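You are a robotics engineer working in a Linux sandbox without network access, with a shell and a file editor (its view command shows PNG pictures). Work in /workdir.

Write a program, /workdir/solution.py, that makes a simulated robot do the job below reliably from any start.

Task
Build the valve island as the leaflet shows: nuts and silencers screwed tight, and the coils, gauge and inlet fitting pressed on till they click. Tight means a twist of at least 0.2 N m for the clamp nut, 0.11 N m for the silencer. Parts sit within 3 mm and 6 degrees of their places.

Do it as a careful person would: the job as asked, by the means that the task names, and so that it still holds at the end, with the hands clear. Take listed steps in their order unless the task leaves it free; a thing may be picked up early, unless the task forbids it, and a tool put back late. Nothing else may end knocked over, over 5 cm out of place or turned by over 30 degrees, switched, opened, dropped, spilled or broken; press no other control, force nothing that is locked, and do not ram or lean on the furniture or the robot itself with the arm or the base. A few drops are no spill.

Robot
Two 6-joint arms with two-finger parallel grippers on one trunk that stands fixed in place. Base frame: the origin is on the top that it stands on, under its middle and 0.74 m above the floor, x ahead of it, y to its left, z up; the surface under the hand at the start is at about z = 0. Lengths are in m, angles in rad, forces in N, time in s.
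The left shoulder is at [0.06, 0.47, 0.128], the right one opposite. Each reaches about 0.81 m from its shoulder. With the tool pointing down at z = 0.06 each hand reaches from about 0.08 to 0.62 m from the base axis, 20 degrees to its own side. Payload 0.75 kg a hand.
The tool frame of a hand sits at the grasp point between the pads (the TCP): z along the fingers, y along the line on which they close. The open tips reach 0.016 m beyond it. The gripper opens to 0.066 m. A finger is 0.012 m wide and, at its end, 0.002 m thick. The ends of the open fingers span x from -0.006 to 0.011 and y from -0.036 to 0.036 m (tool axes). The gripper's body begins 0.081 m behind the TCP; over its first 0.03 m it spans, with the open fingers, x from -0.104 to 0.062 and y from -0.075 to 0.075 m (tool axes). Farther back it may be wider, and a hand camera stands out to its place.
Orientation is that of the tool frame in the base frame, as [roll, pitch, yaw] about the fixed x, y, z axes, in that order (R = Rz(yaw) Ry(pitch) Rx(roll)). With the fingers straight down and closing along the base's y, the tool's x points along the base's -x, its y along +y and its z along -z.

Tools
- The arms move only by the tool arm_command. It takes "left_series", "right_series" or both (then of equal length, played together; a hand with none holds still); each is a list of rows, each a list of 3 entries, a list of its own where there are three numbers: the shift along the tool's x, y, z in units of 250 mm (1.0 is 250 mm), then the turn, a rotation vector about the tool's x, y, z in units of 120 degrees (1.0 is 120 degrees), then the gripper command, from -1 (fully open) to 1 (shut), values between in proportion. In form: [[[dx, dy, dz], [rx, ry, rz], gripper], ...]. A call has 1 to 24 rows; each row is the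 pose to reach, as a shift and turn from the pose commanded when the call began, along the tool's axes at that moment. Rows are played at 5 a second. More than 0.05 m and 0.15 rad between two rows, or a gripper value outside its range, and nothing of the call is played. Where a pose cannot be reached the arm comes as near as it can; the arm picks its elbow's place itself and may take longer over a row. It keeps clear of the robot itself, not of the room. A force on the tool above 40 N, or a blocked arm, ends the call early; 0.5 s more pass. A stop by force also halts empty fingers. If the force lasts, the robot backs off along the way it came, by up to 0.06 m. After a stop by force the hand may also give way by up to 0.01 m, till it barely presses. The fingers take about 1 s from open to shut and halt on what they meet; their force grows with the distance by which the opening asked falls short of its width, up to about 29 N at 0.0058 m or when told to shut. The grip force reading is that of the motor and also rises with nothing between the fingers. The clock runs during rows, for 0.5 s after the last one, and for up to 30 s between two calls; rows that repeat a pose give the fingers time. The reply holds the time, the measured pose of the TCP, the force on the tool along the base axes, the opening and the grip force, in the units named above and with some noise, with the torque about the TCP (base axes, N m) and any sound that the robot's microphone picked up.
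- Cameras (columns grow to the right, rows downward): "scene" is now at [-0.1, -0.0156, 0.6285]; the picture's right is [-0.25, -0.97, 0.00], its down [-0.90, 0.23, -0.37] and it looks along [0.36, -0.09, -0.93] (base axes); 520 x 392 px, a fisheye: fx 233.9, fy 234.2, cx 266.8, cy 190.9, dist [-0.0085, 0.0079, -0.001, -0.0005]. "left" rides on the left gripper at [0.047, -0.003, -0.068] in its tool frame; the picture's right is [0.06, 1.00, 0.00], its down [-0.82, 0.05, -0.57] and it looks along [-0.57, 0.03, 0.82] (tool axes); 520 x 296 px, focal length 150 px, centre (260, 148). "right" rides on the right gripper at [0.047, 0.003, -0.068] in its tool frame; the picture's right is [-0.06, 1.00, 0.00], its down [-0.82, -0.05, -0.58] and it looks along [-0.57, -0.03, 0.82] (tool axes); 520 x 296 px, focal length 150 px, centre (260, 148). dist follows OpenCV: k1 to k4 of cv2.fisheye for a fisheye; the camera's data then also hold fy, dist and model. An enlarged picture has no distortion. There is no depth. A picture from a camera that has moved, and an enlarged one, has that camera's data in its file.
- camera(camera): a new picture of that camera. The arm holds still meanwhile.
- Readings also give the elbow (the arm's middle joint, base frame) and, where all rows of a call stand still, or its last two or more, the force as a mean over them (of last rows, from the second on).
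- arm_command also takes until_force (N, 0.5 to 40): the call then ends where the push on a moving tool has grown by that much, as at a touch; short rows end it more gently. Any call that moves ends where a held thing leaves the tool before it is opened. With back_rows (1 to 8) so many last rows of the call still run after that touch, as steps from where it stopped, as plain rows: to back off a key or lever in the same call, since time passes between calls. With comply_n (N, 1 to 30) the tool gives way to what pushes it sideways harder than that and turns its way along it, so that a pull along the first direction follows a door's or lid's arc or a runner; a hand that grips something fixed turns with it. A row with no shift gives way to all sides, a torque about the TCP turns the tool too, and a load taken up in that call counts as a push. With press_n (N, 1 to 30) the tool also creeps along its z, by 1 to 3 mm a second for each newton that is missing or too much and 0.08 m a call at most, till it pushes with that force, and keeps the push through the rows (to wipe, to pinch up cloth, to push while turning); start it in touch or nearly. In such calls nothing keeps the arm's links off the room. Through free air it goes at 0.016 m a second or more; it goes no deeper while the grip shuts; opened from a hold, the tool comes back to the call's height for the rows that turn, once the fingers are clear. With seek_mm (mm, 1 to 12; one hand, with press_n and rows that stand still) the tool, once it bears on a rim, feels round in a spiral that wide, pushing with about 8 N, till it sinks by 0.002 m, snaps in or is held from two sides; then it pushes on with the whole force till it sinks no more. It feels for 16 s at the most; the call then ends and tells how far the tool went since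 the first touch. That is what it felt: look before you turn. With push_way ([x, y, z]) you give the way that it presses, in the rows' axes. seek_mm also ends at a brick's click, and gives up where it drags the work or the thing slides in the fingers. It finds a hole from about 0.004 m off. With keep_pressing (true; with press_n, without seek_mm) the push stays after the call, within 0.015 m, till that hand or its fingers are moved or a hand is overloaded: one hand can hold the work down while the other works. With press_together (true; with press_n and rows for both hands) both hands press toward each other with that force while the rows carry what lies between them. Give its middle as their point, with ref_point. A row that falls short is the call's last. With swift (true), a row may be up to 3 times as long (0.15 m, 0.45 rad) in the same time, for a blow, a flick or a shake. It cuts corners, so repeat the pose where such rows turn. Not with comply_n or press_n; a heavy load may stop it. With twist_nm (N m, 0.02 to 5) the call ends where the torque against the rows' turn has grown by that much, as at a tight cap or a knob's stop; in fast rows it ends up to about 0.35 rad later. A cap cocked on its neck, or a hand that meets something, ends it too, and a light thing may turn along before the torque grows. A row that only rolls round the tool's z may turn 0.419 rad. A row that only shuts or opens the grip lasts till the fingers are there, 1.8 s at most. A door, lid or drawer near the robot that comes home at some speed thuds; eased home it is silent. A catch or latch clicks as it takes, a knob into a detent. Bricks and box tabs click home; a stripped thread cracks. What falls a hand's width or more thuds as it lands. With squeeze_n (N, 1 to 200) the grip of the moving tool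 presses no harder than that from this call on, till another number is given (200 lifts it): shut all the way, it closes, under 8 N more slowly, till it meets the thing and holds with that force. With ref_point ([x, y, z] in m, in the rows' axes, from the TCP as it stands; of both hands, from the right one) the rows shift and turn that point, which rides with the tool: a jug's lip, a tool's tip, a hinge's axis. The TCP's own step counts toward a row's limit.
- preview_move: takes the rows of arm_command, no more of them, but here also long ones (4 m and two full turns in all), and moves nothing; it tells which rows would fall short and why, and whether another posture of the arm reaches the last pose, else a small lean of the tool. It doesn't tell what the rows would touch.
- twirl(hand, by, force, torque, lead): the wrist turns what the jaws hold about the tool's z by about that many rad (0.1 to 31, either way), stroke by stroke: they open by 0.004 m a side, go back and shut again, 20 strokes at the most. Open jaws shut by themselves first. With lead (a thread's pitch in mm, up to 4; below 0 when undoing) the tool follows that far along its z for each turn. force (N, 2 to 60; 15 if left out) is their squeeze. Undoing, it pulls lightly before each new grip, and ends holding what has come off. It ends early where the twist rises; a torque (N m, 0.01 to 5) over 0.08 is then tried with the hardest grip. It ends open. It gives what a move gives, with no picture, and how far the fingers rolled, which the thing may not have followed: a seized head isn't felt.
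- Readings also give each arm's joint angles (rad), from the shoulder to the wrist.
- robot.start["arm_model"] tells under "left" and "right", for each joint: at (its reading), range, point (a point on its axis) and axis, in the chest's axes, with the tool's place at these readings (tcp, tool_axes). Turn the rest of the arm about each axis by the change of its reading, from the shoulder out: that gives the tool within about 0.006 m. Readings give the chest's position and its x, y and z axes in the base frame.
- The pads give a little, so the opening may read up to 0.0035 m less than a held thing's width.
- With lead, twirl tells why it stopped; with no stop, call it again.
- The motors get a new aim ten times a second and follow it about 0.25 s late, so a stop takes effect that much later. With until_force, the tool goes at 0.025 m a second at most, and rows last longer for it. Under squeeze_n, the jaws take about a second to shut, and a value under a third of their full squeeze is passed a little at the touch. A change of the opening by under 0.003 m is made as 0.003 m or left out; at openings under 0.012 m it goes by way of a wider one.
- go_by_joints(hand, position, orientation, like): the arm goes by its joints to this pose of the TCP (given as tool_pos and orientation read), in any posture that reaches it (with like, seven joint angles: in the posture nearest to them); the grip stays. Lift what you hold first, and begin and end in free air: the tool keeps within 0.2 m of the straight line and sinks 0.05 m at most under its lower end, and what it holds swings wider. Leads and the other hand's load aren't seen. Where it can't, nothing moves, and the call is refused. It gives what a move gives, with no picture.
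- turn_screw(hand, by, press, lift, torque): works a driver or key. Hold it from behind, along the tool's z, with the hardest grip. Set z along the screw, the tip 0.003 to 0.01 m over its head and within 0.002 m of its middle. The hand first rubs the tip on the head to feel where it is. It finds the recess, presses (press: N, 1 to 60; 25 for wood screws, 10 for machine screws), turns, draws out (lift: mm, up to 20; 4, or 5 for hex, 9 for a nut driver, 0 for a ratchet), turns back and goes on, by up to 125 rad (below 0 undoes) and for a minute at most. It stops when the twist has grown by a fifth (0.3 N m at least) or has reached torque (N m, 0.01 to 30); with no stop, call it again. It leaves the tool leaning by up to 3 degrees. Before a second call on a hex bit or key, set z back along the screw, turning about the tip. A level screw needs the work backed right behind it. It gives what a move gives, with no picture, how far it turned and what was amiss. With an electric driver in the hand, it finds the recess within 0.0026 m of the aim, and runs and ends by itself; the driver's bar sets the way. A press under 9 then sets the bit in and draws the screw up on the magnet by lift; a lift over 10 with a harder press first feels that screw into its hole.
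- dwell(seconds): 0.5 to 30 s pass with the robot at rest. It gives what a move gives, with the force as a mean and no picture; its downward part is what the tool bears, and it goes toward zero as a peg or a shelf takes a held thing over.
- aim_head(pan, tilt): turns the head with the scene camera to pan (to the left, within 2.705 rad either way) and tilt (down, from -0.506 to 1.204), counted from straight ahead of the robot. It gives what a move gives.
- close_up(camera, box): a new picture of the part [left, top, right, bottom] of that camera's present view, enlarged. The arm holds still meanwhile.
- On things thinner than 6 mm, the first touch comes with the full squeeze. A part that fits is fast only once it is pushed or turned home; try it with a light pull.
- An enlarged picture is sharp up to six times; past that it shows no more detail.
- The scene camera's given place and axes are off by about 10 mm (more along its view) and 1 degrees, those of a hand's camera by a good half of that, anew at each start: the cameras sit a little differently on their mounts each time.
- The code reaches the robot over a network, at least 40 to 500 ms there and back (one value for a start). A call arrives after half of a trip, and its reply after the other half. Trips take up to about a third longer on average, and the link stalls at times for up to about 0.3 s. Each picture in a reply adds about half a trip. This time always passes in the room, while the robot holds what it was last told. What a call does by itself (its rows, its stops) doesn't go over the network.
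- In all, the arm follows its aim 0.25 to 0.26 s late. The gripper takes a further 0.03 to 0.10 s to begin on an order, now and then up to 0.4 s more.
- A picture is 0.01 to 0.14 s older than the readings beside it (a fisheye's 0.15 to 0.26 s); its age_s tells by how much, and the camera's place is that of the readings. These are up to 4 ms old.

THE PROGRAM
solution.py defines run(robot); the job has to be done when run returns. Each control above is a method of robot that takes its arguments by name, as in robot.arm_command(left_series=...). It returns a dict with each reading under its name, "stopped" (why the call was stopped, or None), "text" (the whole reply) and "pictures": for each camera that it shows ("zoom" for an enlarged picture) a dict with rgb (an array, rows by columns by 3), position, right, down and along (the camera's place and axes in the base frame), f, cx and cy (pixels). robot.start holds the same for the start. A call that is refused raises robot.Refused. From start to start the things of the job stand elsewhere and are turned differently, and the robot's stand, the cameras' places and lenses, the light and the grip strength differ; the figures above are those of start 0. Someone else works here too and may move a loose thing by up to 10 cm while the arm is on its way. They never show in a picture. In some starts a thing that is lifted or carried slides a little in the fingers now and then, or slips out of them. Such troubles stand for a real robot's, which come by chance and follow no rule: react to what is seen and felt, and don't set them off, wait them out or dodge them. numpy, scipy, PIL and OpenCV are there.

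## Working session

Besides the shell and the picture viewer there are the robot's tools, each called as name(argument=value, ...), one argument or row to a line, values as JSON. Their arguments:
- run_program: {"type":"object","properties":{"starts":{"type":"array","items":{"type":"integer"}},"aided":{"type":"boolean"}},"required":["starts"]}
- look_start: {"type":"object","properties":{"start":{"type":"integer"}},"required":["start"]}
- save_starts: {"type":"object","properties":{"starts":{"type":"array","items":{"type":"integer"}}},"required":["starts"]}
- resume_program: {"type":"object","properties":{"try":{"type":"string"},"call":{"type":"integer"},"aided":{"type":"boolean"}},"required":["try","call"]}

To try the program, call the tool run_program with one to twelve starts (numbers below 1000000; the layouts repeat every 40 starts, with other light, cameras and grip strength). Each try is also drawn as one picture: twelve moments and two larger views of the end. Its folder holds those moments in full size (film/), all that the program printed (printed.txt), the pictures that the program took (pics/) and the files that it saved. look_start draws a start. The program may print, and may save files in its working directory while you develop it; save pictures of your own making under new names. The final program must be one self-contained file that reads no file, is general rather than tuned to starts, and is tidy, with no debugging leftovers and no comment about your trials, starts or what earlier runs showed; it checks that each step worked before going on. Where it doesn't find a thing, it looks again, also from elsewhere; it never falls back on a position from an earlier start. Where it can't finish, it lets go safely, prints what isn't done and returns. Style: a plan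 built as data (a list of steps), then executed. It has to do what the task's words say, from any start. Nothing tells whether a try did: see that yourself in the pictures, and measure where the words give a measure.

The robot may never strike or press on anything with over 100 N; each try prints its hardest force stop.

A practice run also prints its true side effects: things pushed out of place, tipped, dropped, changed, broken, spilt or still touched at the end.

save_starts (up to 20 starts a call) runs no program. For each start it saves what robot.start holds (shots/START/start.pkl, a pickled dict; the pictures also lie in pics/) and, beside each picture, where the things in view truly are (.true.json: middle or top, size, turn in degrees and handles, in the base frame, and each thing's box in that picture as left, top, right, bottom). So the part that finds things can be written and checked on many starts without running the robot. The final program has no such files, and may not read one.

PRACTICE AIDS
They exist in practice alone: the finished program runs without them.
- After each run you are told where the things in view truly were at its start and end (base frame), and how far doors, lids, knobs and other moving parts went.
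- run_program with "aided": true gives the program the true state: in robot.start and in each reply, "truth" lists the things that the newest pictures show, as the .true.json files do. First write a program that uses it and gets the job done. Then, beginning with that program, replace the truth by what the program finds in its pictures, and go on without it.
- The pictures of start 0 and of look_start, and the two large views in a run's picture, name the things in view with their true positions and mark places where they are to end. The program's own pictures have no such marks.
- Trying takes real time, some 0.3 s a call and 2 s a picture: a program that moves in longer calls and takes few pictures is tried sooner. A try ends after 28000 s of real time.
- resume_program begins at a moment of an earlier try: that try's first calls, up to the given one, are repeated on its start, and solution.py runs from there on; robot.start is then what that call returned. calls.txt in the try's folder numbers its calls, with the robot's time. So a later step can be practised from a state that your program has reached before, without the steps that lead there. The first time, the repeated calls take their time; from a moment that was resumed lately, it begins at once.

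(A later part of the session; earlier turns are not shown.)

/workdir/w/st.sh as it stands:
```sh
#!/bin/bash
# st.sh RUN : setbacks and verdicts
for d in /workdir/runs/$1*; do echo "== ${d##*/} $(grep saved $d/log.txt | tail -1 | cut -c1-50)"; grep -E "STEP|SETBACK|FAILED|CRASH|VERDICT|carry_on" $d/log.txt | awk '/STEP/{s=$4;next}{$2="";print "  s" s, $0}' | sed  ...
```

run_program(
  starts=[56,32,33,35,36,37,38,39,58,65,67,68],
  aided=true,
)

```text
start 56: the program ran to its end; ended at 1589 s after 1165 calls; force stops 0; side effects: none; picture: runs/034_start56/film.png
truly, at the start (base frame, m): clamp bar middle [0.386, -0.01, 0.005], turned 33.0 degrees; seal plate middle [0.23, 0.337, 0.017], turned -90.0 degrees; blue valve middle [0.331, 0.145, 0.028], turned 154.0 degrees; seal plate middle [0.23, 0.289, 0.017], turned -90.0 degrees; red valve middle [0.155, 0.339, 0.028], turned 91.0 degrees; seal plate middle [0.23, 0.241, 0.017], turned -90.0 degrees; blue valve middle [0.152, 0.017, 0.028], turned 7.0 degrees; seal plate middle [0.23, 0.193, 0.017], turned -90.0 degrees; silver valve middle [0.409, 0.139, 0.028], turned 32.0 degrees; solenoid coil middle [0.423, -0.133, 0.013], turned 54.0 degrees; solenoid coil middle [0.381, -0.183, 0.013], turned 130.0 degrees; solenoid coil middle [0.135, -0.18, 0.013], turned 69.0 degrees; solenoid coil middle [0.275, -0.501, 0.013], turned 160.0 degrees; clamp nut middle [0.202, -0.089, 0.008], turned -75.0 degrees; clamp nut middle [0.441, -0.189, 0.008], turned 60.0 degrees; silencer middle [0.329, -0.005, 0.009], turned 134.0 degrees
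truly, at the end (base frame, m): clamp bar middle [0.18, -0.029, 0.065], turned 52.0 degrees; seal plate middle [0.25, 0.01, 0.035], turned -90.0 degrees; blue valve middle [0.25, 0.01, 0.066], turned -91.0 degrees; red valve middle [0.25, -0.03, 0.066], turned -90.0 degrees; blue valve middle [0.25, -0.07, 0.066], turned -90.0 degrees; seal plate middle [0.251, -0.11, 0.035], turned -90.0 degrees; silver valve middle [0.25, -0.11, 0.066], turned -90.0 degrees; solenoid coil middle [0.423, -0.133, 0.013], turned 54.0 degrees; solenoid coil middle [0.381, -0.183, 0.013], turned 130.0 degrees; solenoid coil middle [0.135, -0.18, 0.013], turned 69.0 degrees; solenoid coil middle [0.275, -0.501, 0.013], turned 160.0 degrees; clamp nut middle [0.202, -0.089, 0.008], turned -75.0 degrees; clamp nut middle [0.441, -0.189, 0.008], turned 60.0 degrees; silencer middle [0.268, 0.088, 0.048], turned -53.0 degrees; silencer middle [0.268, -0.188, 0.048], turned -101.0 degrees; inlet fitting middle [0.231, -0.188, 0.037], turned 31.0 degrees
clamp bar: the clamp bar does not go down to its seat
clamp bar: the right arm was stopped: stopped in row 23 (right hand): the arm was blocked; the commanded pose is now the measured one
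the clamp bar is not where it was
clamp bar: no hand could take the clamp bar where it lay
clamp bar: the clamp bar is not where it was
clamp bar: no hand could take the clamp bar where it lay
clamp bar: no hand could take the clamp bar where it lay
clamp bar: the clamp bar is not where it was
clamp bar: no hand could take the clamp bar where it lay
not done: clamp bar
gauge: the gauge does not sit at its place
gauge: the gauge has slipped out of the fingers
gauge: the gauge does not sit at its place
gauge: the gauge does not sit at its place
gauge: the gauge does not sit at its place

start 32: the program ran to its end; ended at 2552 s after 2791 calls; force stops 2, the hardest at 59 N; side effects: none; picture: runs/034_start32/film.png
truly, at the start (base frame, m): clamp bar middle [0.186, -0.082, 0.005], turned -75.0 degrees; seal plate middle [0.28, 0.237, 0.017], turned -90.0 degrees; blue valve middle [0.203, 0.081, 0.028], turned 72.0 degrees; seal plate middle [0.28, 0.189, 0.017], turned -90.0 degrees; red valve middle [0.441, 0.249, 0.028], turned 21.0 degrees; seal plate middle [0.28, 0.141, 0.017], turned -90.0 degrees; blue valve middle [0.447, 0.028, 0.028], turned 122.0 degrees; seal plate middle [0.28, 0.093, 0.017], turned -90.0 degrees; silver valve middle [0.126, 0.152, 0.028], turned -39.0 degrees; solenoid coil middle [0.379, -0.382, 0.013], turned -97.0 degrees; solenoid coil middle [0.184, -0.578, 0.013], turned -116.0 degrees; solenoid coil middle [0.211, -0.517, 0.013], turned 148.0 degrees; solenoid coil middle [0.52, -0.476, 0.013], turned -138.0 degrees; clamp nut middle [0.528, -0.146, 0.008], turned 52.0 degrees; clamp nut middle [0.434, -0.495, 0.008], turned 46.0 degrees; silencer middle [0.173, -0.164, 0.009], turned 169.0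 degrees
truly, at the end (base frame, m): clamp bar middle [0.287, -0.151, 0.075], turned -90.0 degrees; seal plate middle [0.3, -0.09, 0.035], turned -90.0 degrees; blue valve middle [0.3, -0.09, 0.065], turned -90.0 degrees; red valve middle [0.3, -0.13, 0.065], turned -89.0 degrees; seal plate middle [0.3, -0.17, 0.035], turned -90.0 degrees; blue valve middle [0.3, -0.17, 0.065], turned -91.0 degrees; seal plate middle [0.301, -0.209, 0.035], turned 90.0 degrees; silver valve middle [0.3, -0.21, 0.065], turned -90.0 degrees; solenoid coil middle [0.315, -0.09, 0.083], turned 0.0 degrees; solenoid coil middle [0.315, -0.21, 0.083], turned -91.0 degrees; solenoid coil middle [0.315, -0.17, 0.083], turned -91.0 degrees; solenoid coil middle [0.315, -0.13, 0.083], turned 1.0 degrees; clamp nut middle [0.286, -0.058, 0.087], turned 55.0 degrees; clamp nut middle [0.286, -0.242, 0.087], turned 91.0 degrees; silencer middle [0.318, -0.012, 0.048], turned -39.0 degrees; silencer middle [0.318, -0.288, 0.048], turned -114.0 degrees
inlet fitting: the inlet fitting does not sit at its place
inlet fitting: the inlet fitting does not sit at its place

start 33: the program ran to its end; ended at 2207 s after 1922 calls; force stops 0; side effects: none; picture: runs/034_start33/film.png
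truly, at the start (base frame, m): clamp bar middle [0.313, 0.059, 0.005], turned -95.0 degrees; seal plate middle [0.23, 0.387, 0.017], turned -90.0 degrees; blue valve middle [0.389, 0.017, 0.028], turned 115.0 degrees; seal plate middle [0.23, 0.341, 0.017], turned -92.0 degrees; red valve middle [0.13, 0.043, 0.028], turned -90.0 degrees; seal plate middle [0.23, 0.291, 0.017], turned -90.0 degrees; blue valve middle [0.398, 0.347, 0.028], turned 175.0 degrees; seal plate middle [0.23, 0.243, 0.017], turned -90.0 degrees; silver valve middle [0.469, 0.166, 0.028], turned -20.0 degrees; solenoid coil middle [0.384, -0.227, 0.013], turned -147.0 degrees; solenoid coil middle [0.312, -0.115, 0.013], turned -128.0 degrees; solenoid coil middle [0.169, -0.351, 0.013], turned -123.0 degrees; solenoid coil middle [0.338, -0.299, 0.013], turned 71.0 degrees; clamp nut middle [0.199, 0.118, 0.008], turned 67.0 degrees; clamp nut middle [0.392, -0.071, 0.008], turned -131.0 degrees; silencer middle [0.3, -0.478, 0.009], turned 112.0 degrees
truly, at the end (base frame, m): clamp bar middle [0.237, -0.001, 0.075], turned -90.0 degrees; seal plate middle [0.25, 0.06, 0.035], turned -90.0 degrees; blue valve middle [0.25, -0.02, 0.065], turned -90.0 degrees; red valve middle [0.25, 0.02, 0.065], turned -90.0 degrees; blue valve middle [0.25, 0.06, 0.065], turned -91.0 degrees; seal plate middle [0.25, -0.06, 0.035], turned -90.0 degrees; silver valve middle [0.25, -0.06, 0.065], turned -90.0 degrees; solenoid coil middle [0.265, 0.02, 0.083], turned -90.0 degrees; solenoid coil middle [0.265, 0.06, 0.083], turned -1.0 degrees; solenoid coil middle [0.265, -0.06, 0.083], turned -91.0 degrees; solenoid coil middle [0.265, -0.02, 0.083], turned 90.0 degrees; clamp nut middle [0.236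, 0.092, 0.087], turned 124.0 degrees; clamp nut middle [0.236, -0.092, 0.087], turned 173.0 degrees; silencer middle [0.268, -0.138, 0.048], turned -116.0 degrees; silencer middle [0.268, 0.138, 0.048], turned -71.0 degrees; pressure gauge middle [0.231, 0.138, 0.038], turned -91.0 degrees
clamp bar: no hand could take the clamp bar where it lay
clamp bar: the clamp bar does not go down to its seat
inlet fitting: the inlet fitting does not go down to its seat
inlet fitting: the inlet fitting does not go in
not done: inlet fitting

start 35: the program ran to its end; ended at 2284 s after 1550 calls; force stops 2, the hardest at 51 N; side effects: none; picture: runs/034_start35/film.png
truly, at the start (base frame, m): clamp bar middle [0.38, 0.091, 0.005], turned 174.0 degrees; seal plate middle [0.23, 0.287, 0.017], turned -90.0 degrees; blue valve middle [0.392, 0.031, 0.028], turned -80.0 degrees; seal plate middle [0.23, 0.239, 0.017], turned -90.0 degrees; red valve middle [0.336, 0.224, 0.028], turned -30.0 degrees; seal plate middle [0.23, 0.191, 0.017], turned -90.0 degrees; blue valve middle [0.071, 0.346, 0.028], turned -108.0 degrees; seal plate middle [0.23, 0.143, 0.017], turned -90.0 degrees; silver valve middle [0.043, 0.199, 0.028], turned -12.0 degrees; solenoid coil middle [0.4, -0.141, 0.013], turned 153.0 degrees; solenoid coil middle [0.413, -0.223, 0.013], turned 7.0 degrees; solenoid coil middle [0.305, -0.215, 0.013], turned 160.0 degrees; solenoid coil middle [0.184, -0.196, 0.013], turned 94.0 degrees; clamp nut middle [0.155, 0.028, 0.008], turned -15.0 degrees; clamp nut middle [0.117, -0.151, 0.008], turned -71.0 degrees; silencer middle [0.344, -0.089, 0.009], turned -46.0 degrees
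truly, at the end (base frame, m): clamp bar middle [0.237, -0.101, 0.075], turned 90.0 degrees; seal plate middle [0.25, -0.04, 0.035], turned -90.0 degrees; blue valve middle [0.25, -0.04, 0.065], turned -90.0 degrees; red valve middle [0.25, -0.08, 0.065], turned -90.0 degrees; blue valve middle [0.25, -0.12, 0.065], turned -90.0 degrees; seal plate middle [0.25, -0.16, 0.035], turned 90.0 degrees; silver valve middle [0.25, -0.16, 0.065], turned -90.0 degrees; solenoid coil middle [0.265, -0.04, 0.083], turned 180.0 degrees; solenoid coil middle [0.265, -0.16, 0.083], turned 90.0 degrees; solenoid coil middle [0.265, -0.12, 0.083], turned 179.0 degrees; solenoid coil middle [0.265, -0.08, 0.083], turned 180.0 degrees; clamp nut middle [0.236, -0.008, 0.087], turned 113.0 degrees; clamp nut middle [0.236, -0.192, 0.087], turned -127.0 degrees; silencer middle [0.268, 0.038, 0.048], turned -71.0 degrees; silencer middle [0.268, -0.238, 0.048], turned 174.0 degrees; inlet fitting middle [0.231, -0.238, 0.037], turned -30.0 degrees
silencer: the silencer is not where it was
blue valve: no hand could take the blue valve where it lay
silver valve: the left arm does not get there
silver valve: the left arm does not get there
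clamp bar: the clamp bar does not go down to its seat

start 36: the program ran to its end; ended at 2151 s after 1970 calls; force stops 0; side effects: none; picture: runs/034_start36/film.png
truly, at the start (base frame, m): clamp bar middle [0.166, 0.005, 0.005], turned -73.0 degrees; seal plate middle [0.28, 0.287, 0.017], turned -90.0 degrees; blue valve middle [0.127, 0.313, 0.028], turned -11.0 degrees; seal plate middle [0.28, 0.239, 0.017], turned -90.0 degrees; red valve middle [0.418, 0.025, 0.028], turned 99.0 degrees; seal plate middle [0.28, 0.191, 0.017], turned -90.0 degrees; blue valve middle [0.138, 0.184, 0.028], turned 124.0 degrees; seal plate middle [0.28, 0.143, 0.017], turned -90.0 degrees; silver valve middle [0.504, 0.135, 0.028], turned -59.0 degrees; solenoid coil middle [0.226, -0.523, 0.013], turned 153.0 degrees; solenoid coil middle [0.518, -0.455, 0.013], turned -30.0 degrees; solenoid coil middle [0.143, -0.179, 0.013], turned -45.0 degrees; solenoid coil middle [0.51, -0.224, 0.013], turned 9.0 degrees; clamp nut middle [0.377, -0.316, 0.008], turned -17.0 degrees; clamp nut middle [0.379, -0.206, 0.008], turned -25.0 degrees; silencer middle [0.232, -0.165, 0.009], turned 110.0 degrees
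truly, at the end (base frame, m): clamp bar middle [0.287, -0.1, 0.075], turned -90.0 degrees; seal plate middle [0.3, -0.04, 0.035], turned -90.0 degrees; blue valve middle [0.3, -0.04, 0.065], turned -90.0 degrees; seal plate middle [0.3, -0.079, 0.035], turned -90.0 degrees; red valve middle [0.3, -0.08, 0.065], turned -90.0 degrees; blue valve middle [0.3, -0.12, 0.065], turned -90.0 degrees; seal plate middle [0.301, -0.16, 0.035], turned -90.0 degrees; silver valve middle [0.3, -0.16, 0.065], turned -90.0 degrees; solenoid coil middle [0.315, -0.16, 0.083], turned -91.0 degrees; solenoid coil middle [0.315, -0.12, 0.083], turned 179.0 degrees; solenoid coil middle [0.315, -0.04, 0.083], turned -90.0 degrees; solenoid coil middle [0.315, -0.08, 0.083], turned -90.0 degrees; clamp nut middle [0.286, -0.192, 0.087], turned -13.0 degrees; clamp nut middle [0.286, -0.008, 0.087], turned 106.0 degrees; silencer middle [0.318, 0.038, 0.048], turned -86.0 degrees; silencer middle [0.318, -0.238, 0.048], turned -162.0 degrees

start 37: the program ran to its end; ended at 1995 s after 1510 calls; force stops 1, the hardest at 57 N; side effects: none; picture: runs/034_start37/film.png
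truly, at the start (base frame, m): clamp bar middle [0.376, -0.243, 0.005], turned 90.0 degrees; seal plate middle [0.23, 0.237, 0.017], turned -90.0 degrees; blue valve middle [0.108, 0.271, 0.028], turned -122.0 degrees; seal plate middle [0.23, 0.189, 0.017], turned -90.0 degrees; red valve middle [0.387, -0.094, 0.028], turned -91.0 degrees; seal plate middle [0.23, 0.141, 0.017], turned -90.0 degrees; blue valve middle [0.505, 0.169, 0.028], turned -149.0 degrees; seal plate middle [0.23, 0.093, 0.017], turned -90.0 degrees; silver valve middle [0.358, 0.228, 0.028], turned -38.0 degrees; solenoid coil middle [0.153, -0.015, 0.013], turned -109.0 degrees; solenoid coil middle [0.155, -0.555, 0.013], turned -55.0 degrees; solenoid coil middle [0.334, -0.359, 0.013], turned 0.0 degrees; solenoid coil middle [0.409, -0.469, 0.013], turned 59.0 degrees; clamp nut middle [0.313, -0.209, 0.008], turned -9.0 degrees; clamp nut middle [0.179, -0.27, 0.008], turned -154.0 degrees; silencer middle [0.19, -0.199, 0.009], turned 13.0 degrees
truly, at the end (base frame, m): clamp bar middle [0.237, -0.151, 0.075], turned 90.0 degrees; seal plate middle [0.25, -0.09, 0.035], turned -90.0 degrees; blue valve middle [0.25, -0.09, 0.065], turned -91.0 degrees; seal plate middle [0.25, -0.13, 0.035], turned -90.0 degrees; red valve middle [0.25, -0.13, 0.065], turned -90.0 degrees; seal plate middle [0.25, -0.17, 0.035], turned -90.0 degrees; blue valve middle [0.25, -0.17, 0.065], turned -90.0 degrees; seal plate middle [0.25, -0.21, 0.035], turned 91.0 degrees; silver valve middle [0.25, -0.21, 0.065], turned -90.0 degrees; solenoid coil middle [0.265, -0.09, 0.083], turned 0.0 degrees; solenoid coil middle [0.265, -0.21, 0.083], turned 91.0 degrees; solenoid coil middle [0.265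, -0.13, 0.083], turned 90.0 degrees; solenoid coil middle [0.265, -0.17, 0.083], turned 179.0 degrees; clamp nut middle [0.236, -0.058, 0.087], turned -21.0 degrees; clamp nut middle [0.236, -0.242, 0.087], turned 141.0 degrees; silencer middle [0.268, -0.012, 0.048], turned 34.0 degrees
silencer: the silencer is not where it was
seal plate: the fingers did not get down beside the seal plate
blue valve: the left arm was stopped: stopped in row 14 (left hand): the held thing left the tool; the commanded pose is now the measured one
the blue valve is not where it was
coil: no hand could take the coil where it lay

start 38: the program ran to its end; ended at 1908 s after 1171 calls; force stops 0; side effects: none; picture: runs/034_start38/film.png
truly, at the start (base frame, m): clamp bar middle [0.305, -0.046, 0.005], turned 86.0 degrees; seal plate middle [0.23, 0.387, 0.017], turned -90.0 degrees; blue valve middle [0.33, 0.228, 0.028], turned 97.0 degrees; seal plate middle [0.23, 0.339, 0.017], turned -90.0 degrees; red valve middle [0.417, 0.067, 0.028], turned -97.0 degrees; seal plate middle [0.23, 0.291, 0.017], turned -90.0 degrees; blue valve middle [0.286, 0.45, 0.028], turned 117.0 degrees; seal plate middle [0.23, 0.243, 0.017], turned -90.0 degrees; silver valve middle [0.35, 0.142, 0.028], turned 94.0 degrees; solenoid coil middle [0.127, -0.235, 0.013], turned -12.0 degrees; solenoid coil middle [0.309, -0.219, 0.013], turned -54.0 degrees; solenoid coil middle [0.517, -0.269, 0.013], turned 160.0 degrees; solenoid coil middle [0.197, -0.129, 0.013], turned 44.0 degrees; clamp nut middle [0.434, -0.26, 0.008], turned 53.0 degrees; clamp nut middle [0.437, -0.142, 0.008], turned -93.0 degrees; silencer middle [0.156, 0.078, 0.009], turned 126.0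 degrees
truly, at the end (base frame, m): clamp bar middle [0.236, -0.001, 0.075], turned -90.0 degrees; seal plate middle [0.25, 0.06, 0.035], turned -89.0 degrees; blue valve middle [0.25, -0.02, 0.065], turned -90.0 degrees; red valve middle [0.25, 0.02, 0.065], turned -90.0 degrees; blue valve middle [0.25, 0.06, 0.065], turned -90.0 degrees; seal plate middle [0.25, -0.06, 0.035], turned -90.0 degrees; silver valve middle [0.25, -0.06, 0.065], turned -89.0 degrees; solenoid coil middle [0.265, 0.02, 0.083], turned 0.0 degrees; solenoid coil middle [0.265, 0.06, 0.083], turned 0.0 degrees; solenoid coil middle [0.265, -0.02, 0.083], turned -90.0 degrees; solenoid coil middle [0.265, -0.06, 0.083], turned 90.0 degrees; clamp nut middle [0.236, -0.092, 0.087], turned 37.0 degrees; clamp nut middle [0.236, 0.092, 0.087], turned 20.0 degrees; silencer middle [0.268, 0.138, 0.048], turned -100.0 degrees; silencer middle [0.268, -0.138, 0.048], turned -116.0 degrees; inlet fitting middle [0.231, -0.138, 0.037], turned -35.0 degrees
clamp bar: no hand could take the clamp bar where it lay
coil: no hand can bring the coil to its place
coil: no hand could take the coil where it lay

start 39: the program ran to its end; ended at 2263 s after 1643 calls; force stops 0; side effects: none; picture: runs/034_start39/film.png
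truly, at the start (base frame, m): clamp bar middle [0.368, 0.031, 0.005], turned -77.0 degrees; seal plate middle [0.28, 0.387, 0.017], turned -90.0 degrees; blue valve middle [0.482, 0.153, 0.028], turned 128.0 degrees; seal plate middle [0.28, 0.339, 0.017], turned -90.0 degrees; red valve middle [0.404, 0.335, 0.028], turned 14.0 degrees; seal plate middle [0.28, 0.291, 0.017], turned -90.0 degrees; blue valve middle [0.131, 0.343, 0.028], turned 39.0 degrees; seal plate middle [0.28, 0.243, 0.017], turned -90.0 degrees; silver valve middle [0.324, 0.488, 0.028], turned -22.0 degrees; solenoid coil middle [0.417, -0.334, 0.013], turned 176.0 degrees; solenoid coil middle [0.34, -0.213, 0.013], turned 102.0 degrees; solenoid coil middle [0.431, -0.26, 0.013], turned -152.0 degrees; solenoid coil middle [0.223, -0.426, 0.013], turned -172.0 degrees; clamp nut middle [0.199, -0.206, 0.008], turned 38.0 degrees; clamp nut middle [0.201, 0.077, 0.008], turned 85.0 degrees; silencer middle [0.49, -0.306, 0.009], turned -174.0 degrees
truly, at the end (base frame, m): clamp bar middle [0.286, 0.0, 0.075], turned 90.0 degrees; seal plate middle [0.3, 0.06, 0.035], turned -90.0 degrees; blue valve middle [0.3, -0.02, 0.065], turned -90.0 degrees; red valve middle [0.3, 0.02, 0.065], turned -90.0 degrees; blue valve middle [0.3, 0.06, 0.065], turned -90.0 degrees; seal plate middle [0.3, -0.06, 0.035], turned 90.0 degrees; silver valve middle [0.3, -0.06, 0.065], turned -90.0 degrees; solenoid coil middle [0.315, -0.02, 0.083], turned -91.0 degrees; solenoid coil middle [0.315, 0.06, 0.083], turned -179.0 degrees; solenoid coil middle [0.315, 0.02, 0.083], turned -179.0 degrees; solenoid coil middle [0.315, -0.06, 0.083], turned -90.0 degrees; clamp nut middle [0.286, -0.092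, 0.087], turned -7.0 degrees; clamp nut middle [0.286, 0.092, 0.087], turned 152.0 degrees; silencer middle [0.318, -0.138, 0.048], turned -114.0 degrees; silencer middle [0.318, 0.138, 0.048], turned -70.0 degrees; inlet fitting middle [0.281, -0.138, 0.037], turned -89.0 degrees
clamp bar: no hand could take the clamp bar where it lay
clamp bar: the clamp bar does not go down to its seat
clamp bar: the clamp bar does not go down to its seat
clamp bar: the clamp bar does not go down to its seat

start 58: the program ran to its end; ended at 1875 s after 1558 calls; force stops 0; side effects: none; picture: runs/034_start58/film.png
truly, at the start (base frame, m): clamp bar middle [0.162, 0.163, 0.005], turned -127.0 degrees; seal plate middle [0.28, 0.437, 0.017], turned -90.0 degrees; blue valve middle [0.178, 0.377, 0.028], turned 142.0 degrees; seal plate middle [0.28, 0.389, 0.017], turned -90.0 degrees; red valve middle [0.388, 0.044, 0.028], turned -127.0 degrees; seal plate middle [0.28, 0.341, 0.017], turned -90.0 degrees; blue valve middle [0.197, -0.007, 0.028], turned -11.0 degrees; seal plate middle [0.28, 0.293, 0.017], turned -90.0 degrees; silver valve middle [0.407, 0.247, 0.028], turned -135.0 degrees; solenoid coil middle [0.37, -0.034, 0.013], turned 100.0 degrees; solenoid coil middle [0.401, -0.08, 0.013], turned 72.0 degrees; solenoid coil middle [0.45, 0.075, 0.013], turned 168.0 degrees; solenoid coil middle [0.363, -0.126, 0.013], turned -6.0 degrees; clamp nut middle [0.373, 0.363, 0.008], turned 35.0 degrees; clamp nut middle [0.442, 0.126, 0.008], turned 88.0 degrees; silencer middle [0.352, -0.417, 0.009], turned -171.0 degrees
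truly, at the end (base frame, m): clamp bar middle [0.287, 0.05, 0.075], turned -90.0 degrees; seal plate middle [0.3, 0.11, 0.035], turned -90.0 degrees; blue valve middle [0.3, 0.11, 0.065], turned -90.0 degrees; red valve middle [0.3, 0.07, 0.065], turned -90.0 degrees; blue valve middle [0.3, 0.03, 0.065], turned -90.0 degrees; seal plate middle [0.3, -0.01, 0.035], turned -90.0 degrees; silver valve middle [0.3, -0.01, 0.065], turned -90.0 degrees; solenoid coil middle [0.315, 0.07, 0.083], turned 1.0 degrees; solenoid coil middle [0.315, 0.03, 0.083], turned 90.0 degrees; solenoid coil middle [0.315, 0.11, 0.083], turned 90.0 degrees; solenoid coil middle [0.315, -0.01, 0.083], turned 89.0 degrees; clamp nut middle [0.286, 0.142, 0.087], turned 69.0 degrees; clamp nut middle [0.286, -0.042, 0.087], turned 11.0 degrees; silencer middle [0.318, -0.088, 0.048], turned -162.0 degrees; silencer middle [0.318, 0.188, 0.048], turned -70.0 degrees; inlet fitting middle [0.281, -0.088, 0.037], turned -152.0 degrees
inlet fitting: no hand could take the inlet fitting where it lay
inlet fitting: the inlet fitting is not where it was
inlet fitting: the fingers did not close on the inlet fitting

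start 65: the program ran to its end; ended at 2242 s after 1645 calls; force stops 0; side effects: none; picture: runs/034_start65/film.png
truly, at the start (base frame, m): clamp bar middle [0.175, -0.017, 0.005], turned 86.0 degrees; seal plate middle [0.28, 0.287, 0.017], turned -90.0 degrees; blue valve middle [0.539, 0.232, 0.028], turned -42.0 degrees; seal plate middle [0.28, 0.239, 0.017], turned -90.0 degrees; red valve middle [0.365, -0.116, 0.028], turned 143.0 degrees; seal plate middle [0.28, 0.191, 0.017], turned -90.0 degrees; blue valve middle [0.312, 0.394, 0.028], turned -70.0 degrees; seal plate middle [0.28, 0.143, 0.017], turned -90.0 degrees; silver valve middle [0.443, 0.254, 0.028], turned -145.0 degrees; solenoid coil middle [0.444, -0.181, 0.013], turned -89.0 degrees; solenoid coil middle [0.472, -0.095, 0.013], turned 2.0 degrees; solenoid coil middle [0.552, -0.472, 0.013], turned -56.0 degrees; solenoid coil middle [0.396, -0.313, 0.013], turned -123.0 degrees; clamp nut middle [0.39, 0.004, 0.008], turned -23.0 degrees; clamp nut middle [0.417, 0.107, 0.008], turned -9.0 degrees; silencer middle [0.449, -0.417, 0.009], turned 10.0 degrees
truly, at the end (base frame, m): clamp bar middle [0.286, -0.101, 0.075], turned 90.0 degrees; blue valve middle [0.3, -0.12, 0.065], turned -89.0 degrees; red valve middle [0.3, -0.08, 0.065], turned -90.0 degrees; seal plate middle [0.3, -0.12, 0.035], turned -90.0 degrees; blue valve middle [0.3, -0.04, 0.065], turned -89.0 degrees; seal plate middle [0.3, -0.16, 0.035], turned -90.0 degrees; silver valve middle [0.3, -0.16, 0.065], turned -89.0 degrees; solenoid coil middle [0.315, -0.08, 0.083], turned -90.0 degrees; solenoid coil middle [0.315, -0.04, 0.083], turned -90.0 degrees; solenoid coil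 middle [0.315, -0.16, 0.083], turned 0.0 degrees; solenoid coil middle [0.315, -0.12, 0.083], turned -90.0 degrees; clamp nut middle [0.286, -0.192, 0.087], turned -70.0 degrees; clamp nut middle [0.286, -0.008, 0.087], turned 94.0 degrees; silencer middle [0.318, -0.238, 0.048], turned -128.0 degrees; silencer middle [0.318, 0.038, 0.048], turned -177.0 degrees; inlet fitting middle [0.281, -0.238, 0.037], turned -29.0 degrees

start 67: the program ran to its end; ended at 2325 s after 2419 calls; force stops 1, the hardest at 45 N; side effects: none; picture: runs/034_start67/film.png
truly, at the start (base frame, m): clamp bar middle [0.49, -0.203, 0.005], turned -108.0 degrees; seal plate middle [0.28, 0.287, 0.017], turned -90.0 degrees; blue valve middle [0.122, 0.114, 0.028], turned 43.0 degrees; seal plate middle [0.28, 0.239, 0.017], turned -90.0 degrees; red valve middle [0.384, -0.221, 0.028], turned 154.0 degrees; seal plate middle [0.28, 0.191, 0.017], turned -90.0 degrees; blue valve middle [0.363, 0.261, 0.028], turned 91.0 degrees; seal plate middle [0.28, 0.143, 0.017], turned -90.0 degrees; silver valve middle [0.408, 0.338, 0.028], turned -149.0 degrees; solenoid coil middle [0.433, -0.355, 0.013], turned 7.0 degrees; solenoid coil middle [0.174, -0.522, 0.013], turned -163.0 degrees; solenoid coil middle [0.233, -0.041, 0.013], turned 71.0 degrees; solenoid coil middle [0.414, -0.45, 0.013], turned -116.0 degrees; clamp nut middle [0.561, 0.106, 0.008], turned -135.0 degrees; clamp nut middle [0.182, -0.055, 0.008], turned 79.0 degrees; silencer middle [0.423, -0.056, 0.009], turned -85.0 degrees
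truly, at the end (base frame, m): clamp bar middle [0.286, -0.1, 0.075], turned -90.0 degrees; seal plate middle [0.3, -0.04, 0.035], turned -90.0 degrees; blue valve middle [0.3, -0.12, 0.065], turned -90.0 degrees; seal plate middle [0.3, -0.08, 0.035], turned 90.0 degrees; red valve middle [0.3, -0.08, 0.065], turned -91.0 degrees; seal plate middle [0.3, -0.16, 0.035], turned -90.0 degrees; blue valve middle [0.3, -0.04, 0.065], turned -90.0 degrees; seal plate middle [0.3, -0.12, 0.035], turned -90.0 degrees; silver valve middle [0.3, -0.16, 0.065], turned -90.0 degrees; solenoid coil middle [0.315, -0.08, 0.083], turned 90.0 degrees; solenoid coil middle [0.315, -0.16, 0.083], turned -90.0 degrees; solenoid coil middle [0.315, -0.04, 0.083], turned -1.0 degrees; solenoid coil middle [0.315, -0.12, 0.083], turned 0.0 degrees; clamp nut middle [0.286, -0.008, 0.087], turned -120.0 degrees; clamp nut middle [0.286, -0.192, 0.087], turned 29.0 degrees; silencer middle [0.318, 0.038, 0.048], turned 70.0 degrees
silencer: the right arm does not get there
seal plate: the seal plate is not where it was
coil: no hand could take the coil where it lay
inlet fitting: the right arm was stopped: stopped in row 21 (right hand): the force on the tool passed its limit at 45 N (the readings are from after the stop); the commanded pose is now the measured one

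start 68: the program ran to its end; ended at 2424 s after 2108 calls; force stops 0; side effects: none; picture: runs/034_start68/film.png
truly, at the start (base frame, m): clamp bar middle [0.438, 0.007, 0.005], turned -18.0 degrees; seal plate middle [0.28, 0.387, 0.017], turned -90.0 degrees; blue valve middle [0.508, 0.294, 0.028], turned -7.0 degrees; seal plate middle [0.28, 0.339, 0.017], turned -90.0 degrees; red valve middle [0.367, 0.215, 0.028], turned -169.0 degrees; seal plate middle [0.28, 0.291, 0.017], turned -90.0 degrees; blue valve middle [0.388, 0.346, 0.028], turned -13.0 degrees; seal plate middle [0.28, 0.243, 0.017], turned -90.0 degrees; silver valve middle [0.41, 0.446, 0.028], turned -119.0 degrees; solenoid coil middle [0.226, -0.429, 0.013], turned 38.0 degrees; solenoid coil middle [0.228, -0.122, 0.013], turned -23.0 degrees; solenoid coil middle [0.463, -0.389, 0.013], turned 81.0 degrees; solenoid coil middle [0.517, -0.212, 0.013], turned 176.0 degrees; clamp nut middle [0.361, -0.08, 0.008], turned -160.0 degrees; clamp nut middle [0.457, -0.121, 0.008], turned -159.0 degrees; silencer middle [0.459, -0.186, 0.009], turned 91.0 degrees
truly, at the end (base frame, m): clamp bar middle [0.287, -0.001, 0.075], turned -90.0 degrees; seal plate middle [0.3, 0.06, 0.035], turned -90.0 degrees; blue valve middle [0.3, -0.02, 0.065], turned -90.0 degrees; red valve middle [0.3, 0.02, 0.065], turned -90.0 degrees; blue valve middle [0.3, 0.06, 0.065], turned -90.0 degrees; seal plate middle [0.301, -0.059, 0.035], turned 90.0 degrees; silver valve middle [0.3, -0.06, 0.065], turned -90.0 degrees; solenoid coil middle [0.315, -0.06, 0.083], turned 90.0 degrees; solenoid coil middle [0.315, 0.06, 0.083], turned 0.0 degrees; solenoid coil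 middle [0.315, -0.02, 0.083], turned 180.0 degrees; solenoid coil middle [0.315, 0.02, 0.083], turned -91.0 degrees; clamp nut middle [0.286, 0.092, 0.087], turned -150.0 degrees; clamp nut middle [0.286, -0.092, 0.087], turned 164.0 degrees; silencer middle [0.318, 0.138, 0.048], turned -129.0 degrees; silencer middle [0.318, -0.138, 0.048], turned -99.0 degrees; inlet fitting middle [0.281, -0.138, 0.037], turned 151.0 degrees
silencer: the right arm was stopped: stopped in row 6 (right hand): the held thing left the tool; the commanded pose is now the measured one
the right arm cannot reach there
the silencer is not where it was
silencer: the right arm does not get there
silencer: the right arm does not get there
silencer: the right arm does not get there
silencer: the right arm does not get there
silencer: the right arm does not get there
blue valve: the left arm was stopped: stopped in row 7 (left hand): the held thing left the tool; the commanded pose is now the measured one
the blue valve is not where it was
blue valve: the left arm was stopped: stopped in row 6 (left hand): the held thing left the tool; the commanded pose is now the measured one
the blue valve is not where it was
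silver valve: the left arm was stopped: stopped in row 7 (left hand): the held thing left the tool; the commanded pose is now the measured one
the silver valve is not where it was
silver valve: the right arm was stopped: stopped in row 6 (right hand): the held thing left the tool; the commanded pose is now the measured one
the silver valve is not where it was
```

```bash
cd /workdir; cp -r src w/src_034; ls; ls src; wc -l src/*; w/st.sh 034 160 | head -150
```

```text
__pycache__
b.sh
build.sh
pics
runs
shots
solution.py
src
start0
w
10_geometry.py
20_shapes.py
30_parts.py
40_vision.py
50_bench.py
60_arm.py
70_planning.py
80_observer.py
85_worker.py
90_run.py
95_dev.py
   130 src/10_geometry.py
   243 src/20_shapes.py
   220 src/30_parts.py
   384 src/40_vision.py
   277 src/50_bench.py
   315 src/60_arm.py
   359 src/70_planning.py
   317 src/80_observer.py
   555 src/85_worker.py
    15 src/90_run.py
    52 src/95_dev.py
  2867 total
== 034_start32 [2784 2545s] saved real 2280 cpu 117
 2  s19 [2730 the inlet fitting does not sit at its place
 s19 [2791 VERDICT gauge:?; inlet fitting:?
== 034_start33 [1916 2206s] saved real 2297 cpu 156
 s10 [506 no hand could take the clamp bar where it lay
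 s10 [555 the clamp bar does not go down to its seat
 s19 [1186 the inlet fitting does not go down to its seat
 s19 [1729 the inlet fitting does not go in
 s19 [1914 FAILED 19 inlet fitting
 s19 [1922 VERDICT gauge:?; inlet fitting:?
== 034_start35 [1543 2274s] saved real 2071 cpu 115
 s0 [72 the silencer is not where it was
 s8 [735 no hand could take the blue valve where it lay
 2  s9 [909 the left arm does not get there
 s10 [1014 the clamp bar does not go down to its seat
 s19 [1550 VERDICT gauge:[0 0 0] y135 t0; inlet fitting:[0 0 -1] y-30 t0
== 034_start36 [1963 2143s] saved real 2041 cpu 131
 s19 [1970 VERDICT gauge:?; inlet fitting:?
== 034_start37 [1503 1987s] saved real 1905 cpu 110
 s0 [41 the silencer is not where it was
 s5 [631 the fingers did not get down beside the seal plate
 s8 [765 the left arm was stopped:  14 (left hand): the held thing left the tool
 s8 [768 carry_on the blue valve is not where it was
 s17 [1333 no hand could take the coil where it lay
 s19 [1510 VERDICT silencer:?; gauge:?; inlet fitting:?
== 034_start38 [1164 1900s] saved real 1802 cpu 120
 s10 [518 no hand could take the clamp bar where it lay
 s14 [761 no hand can bring the coil to its place
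 s17 [926 no hand could take the coil where it lay
 s19 [1171 VERDICT gauge:?; inlet fitting:[0 0 -1] y25 t0
== 034_start39 [1636 2256s] saved real 2051 cpu 131
 s10 [665 no hand could take the clamp bar where it lay
 3  s10 [726 the clamp bar does not go down to its seat
 s19 [1643 VERDICT gauge:[0 0 0] y133 t0; inlet fitting:[0 0 -1] y-29 t0
== 034_start56 [1158 1582s] saved real 1563 cpu 127
 s10 [755 the clamp bar does not go down to its seat
 s10 [757 the right arm was stopped:  23 (right hand): the arm was blocked
 s10 [760 carry_on the clamp bar is not where it was
 s10 [776 no hand could take the clamp bar where it lay
 s10 [781 the clamp bar is not where it was
 2  s10 [800 no hand could take the clamp bar where it lay
 s10 [816 the clamp bar is not where it was
 s10 [834 no hand could take the clamp bar where it lay
 s10 [835 FAILED 10 clamp bar
 s18 [968 the gauge does not sit at its place
 s18 [978 the gauge has slipped out of the fingers
 3  s18 [1010 the gauge does not sit at its place
 s19 [1165 VERDICT clamp bar:?; clamp nut:?; clamp nut:?; coil:?; coil:?; coil:?; coil:?; gauge:?; inlet fitting:?
== 034_start58 [1551 1868s] saved real 1827 cpu 121
 s19 [1198 no hand could take the inlet fitting where it lay
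 s19 [1216 the inlet fitting is not where it was
 s19 [1307 the fingers did not close on the inlet fitting
 s19 [1558 VERDICT gauge:?; inlet fitting:[0 0 -1] y28 t0
== 034_start65 [1638 2231s] saved real 2023 cpu 85
 s19 [1645 VERDICT gauge:?; inlet fitting:[0 0 -1] y-29 t0
== 034_start67 [2412 2319s] saved real 2264 cpu 138
 s1 [131 the right arm does not get there
 s4 [359 the seal plate is not where it was
 s17 [1191 no hand could take the coil where it lay
 s19 [1577 the right arm was stopped:  21 (right hand): the force on the tool passed its limit at 45 N (the readings are from after the stop)
 s19 [2419 VERDICT silencer:?; gauge:?; inlet fitting:?
== 034_start68 [2101 2416s] saved real 2189 cpu 147
 s1 [161 the right arm was stopped:  6 (right hand): the held thing left the tool
 s1 [162 carry_on the right arm cannot reach there
 s1 [163 carry_on the silencer is not where it was
 5  s1 [177 the right arm does not get there
 s6 [422 the left arm was stopped:  7 (left hand): the held thing left the tool
 s6 [425 carry_on the blue valve is not where it was
 s8 [511 the left arm was stopped:  6 (left hand): the held thing left the tool
 s8 [514 carry_on the blue valve is not where it was
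 s9 [659 the left arm was stopped:  7 (left hand): the held thing left the tool
 s9 [662 carry_on the silver valve is not where it was
 s9 [748 the right arm was stopped:  6 (right hand): the held thing left the tool
 s9 [751 carry_on the silver valve is not where it was
 s19 [2108 VERDICT gauge:?; inlet fitting:[0 0 -1] y-29 t0
```

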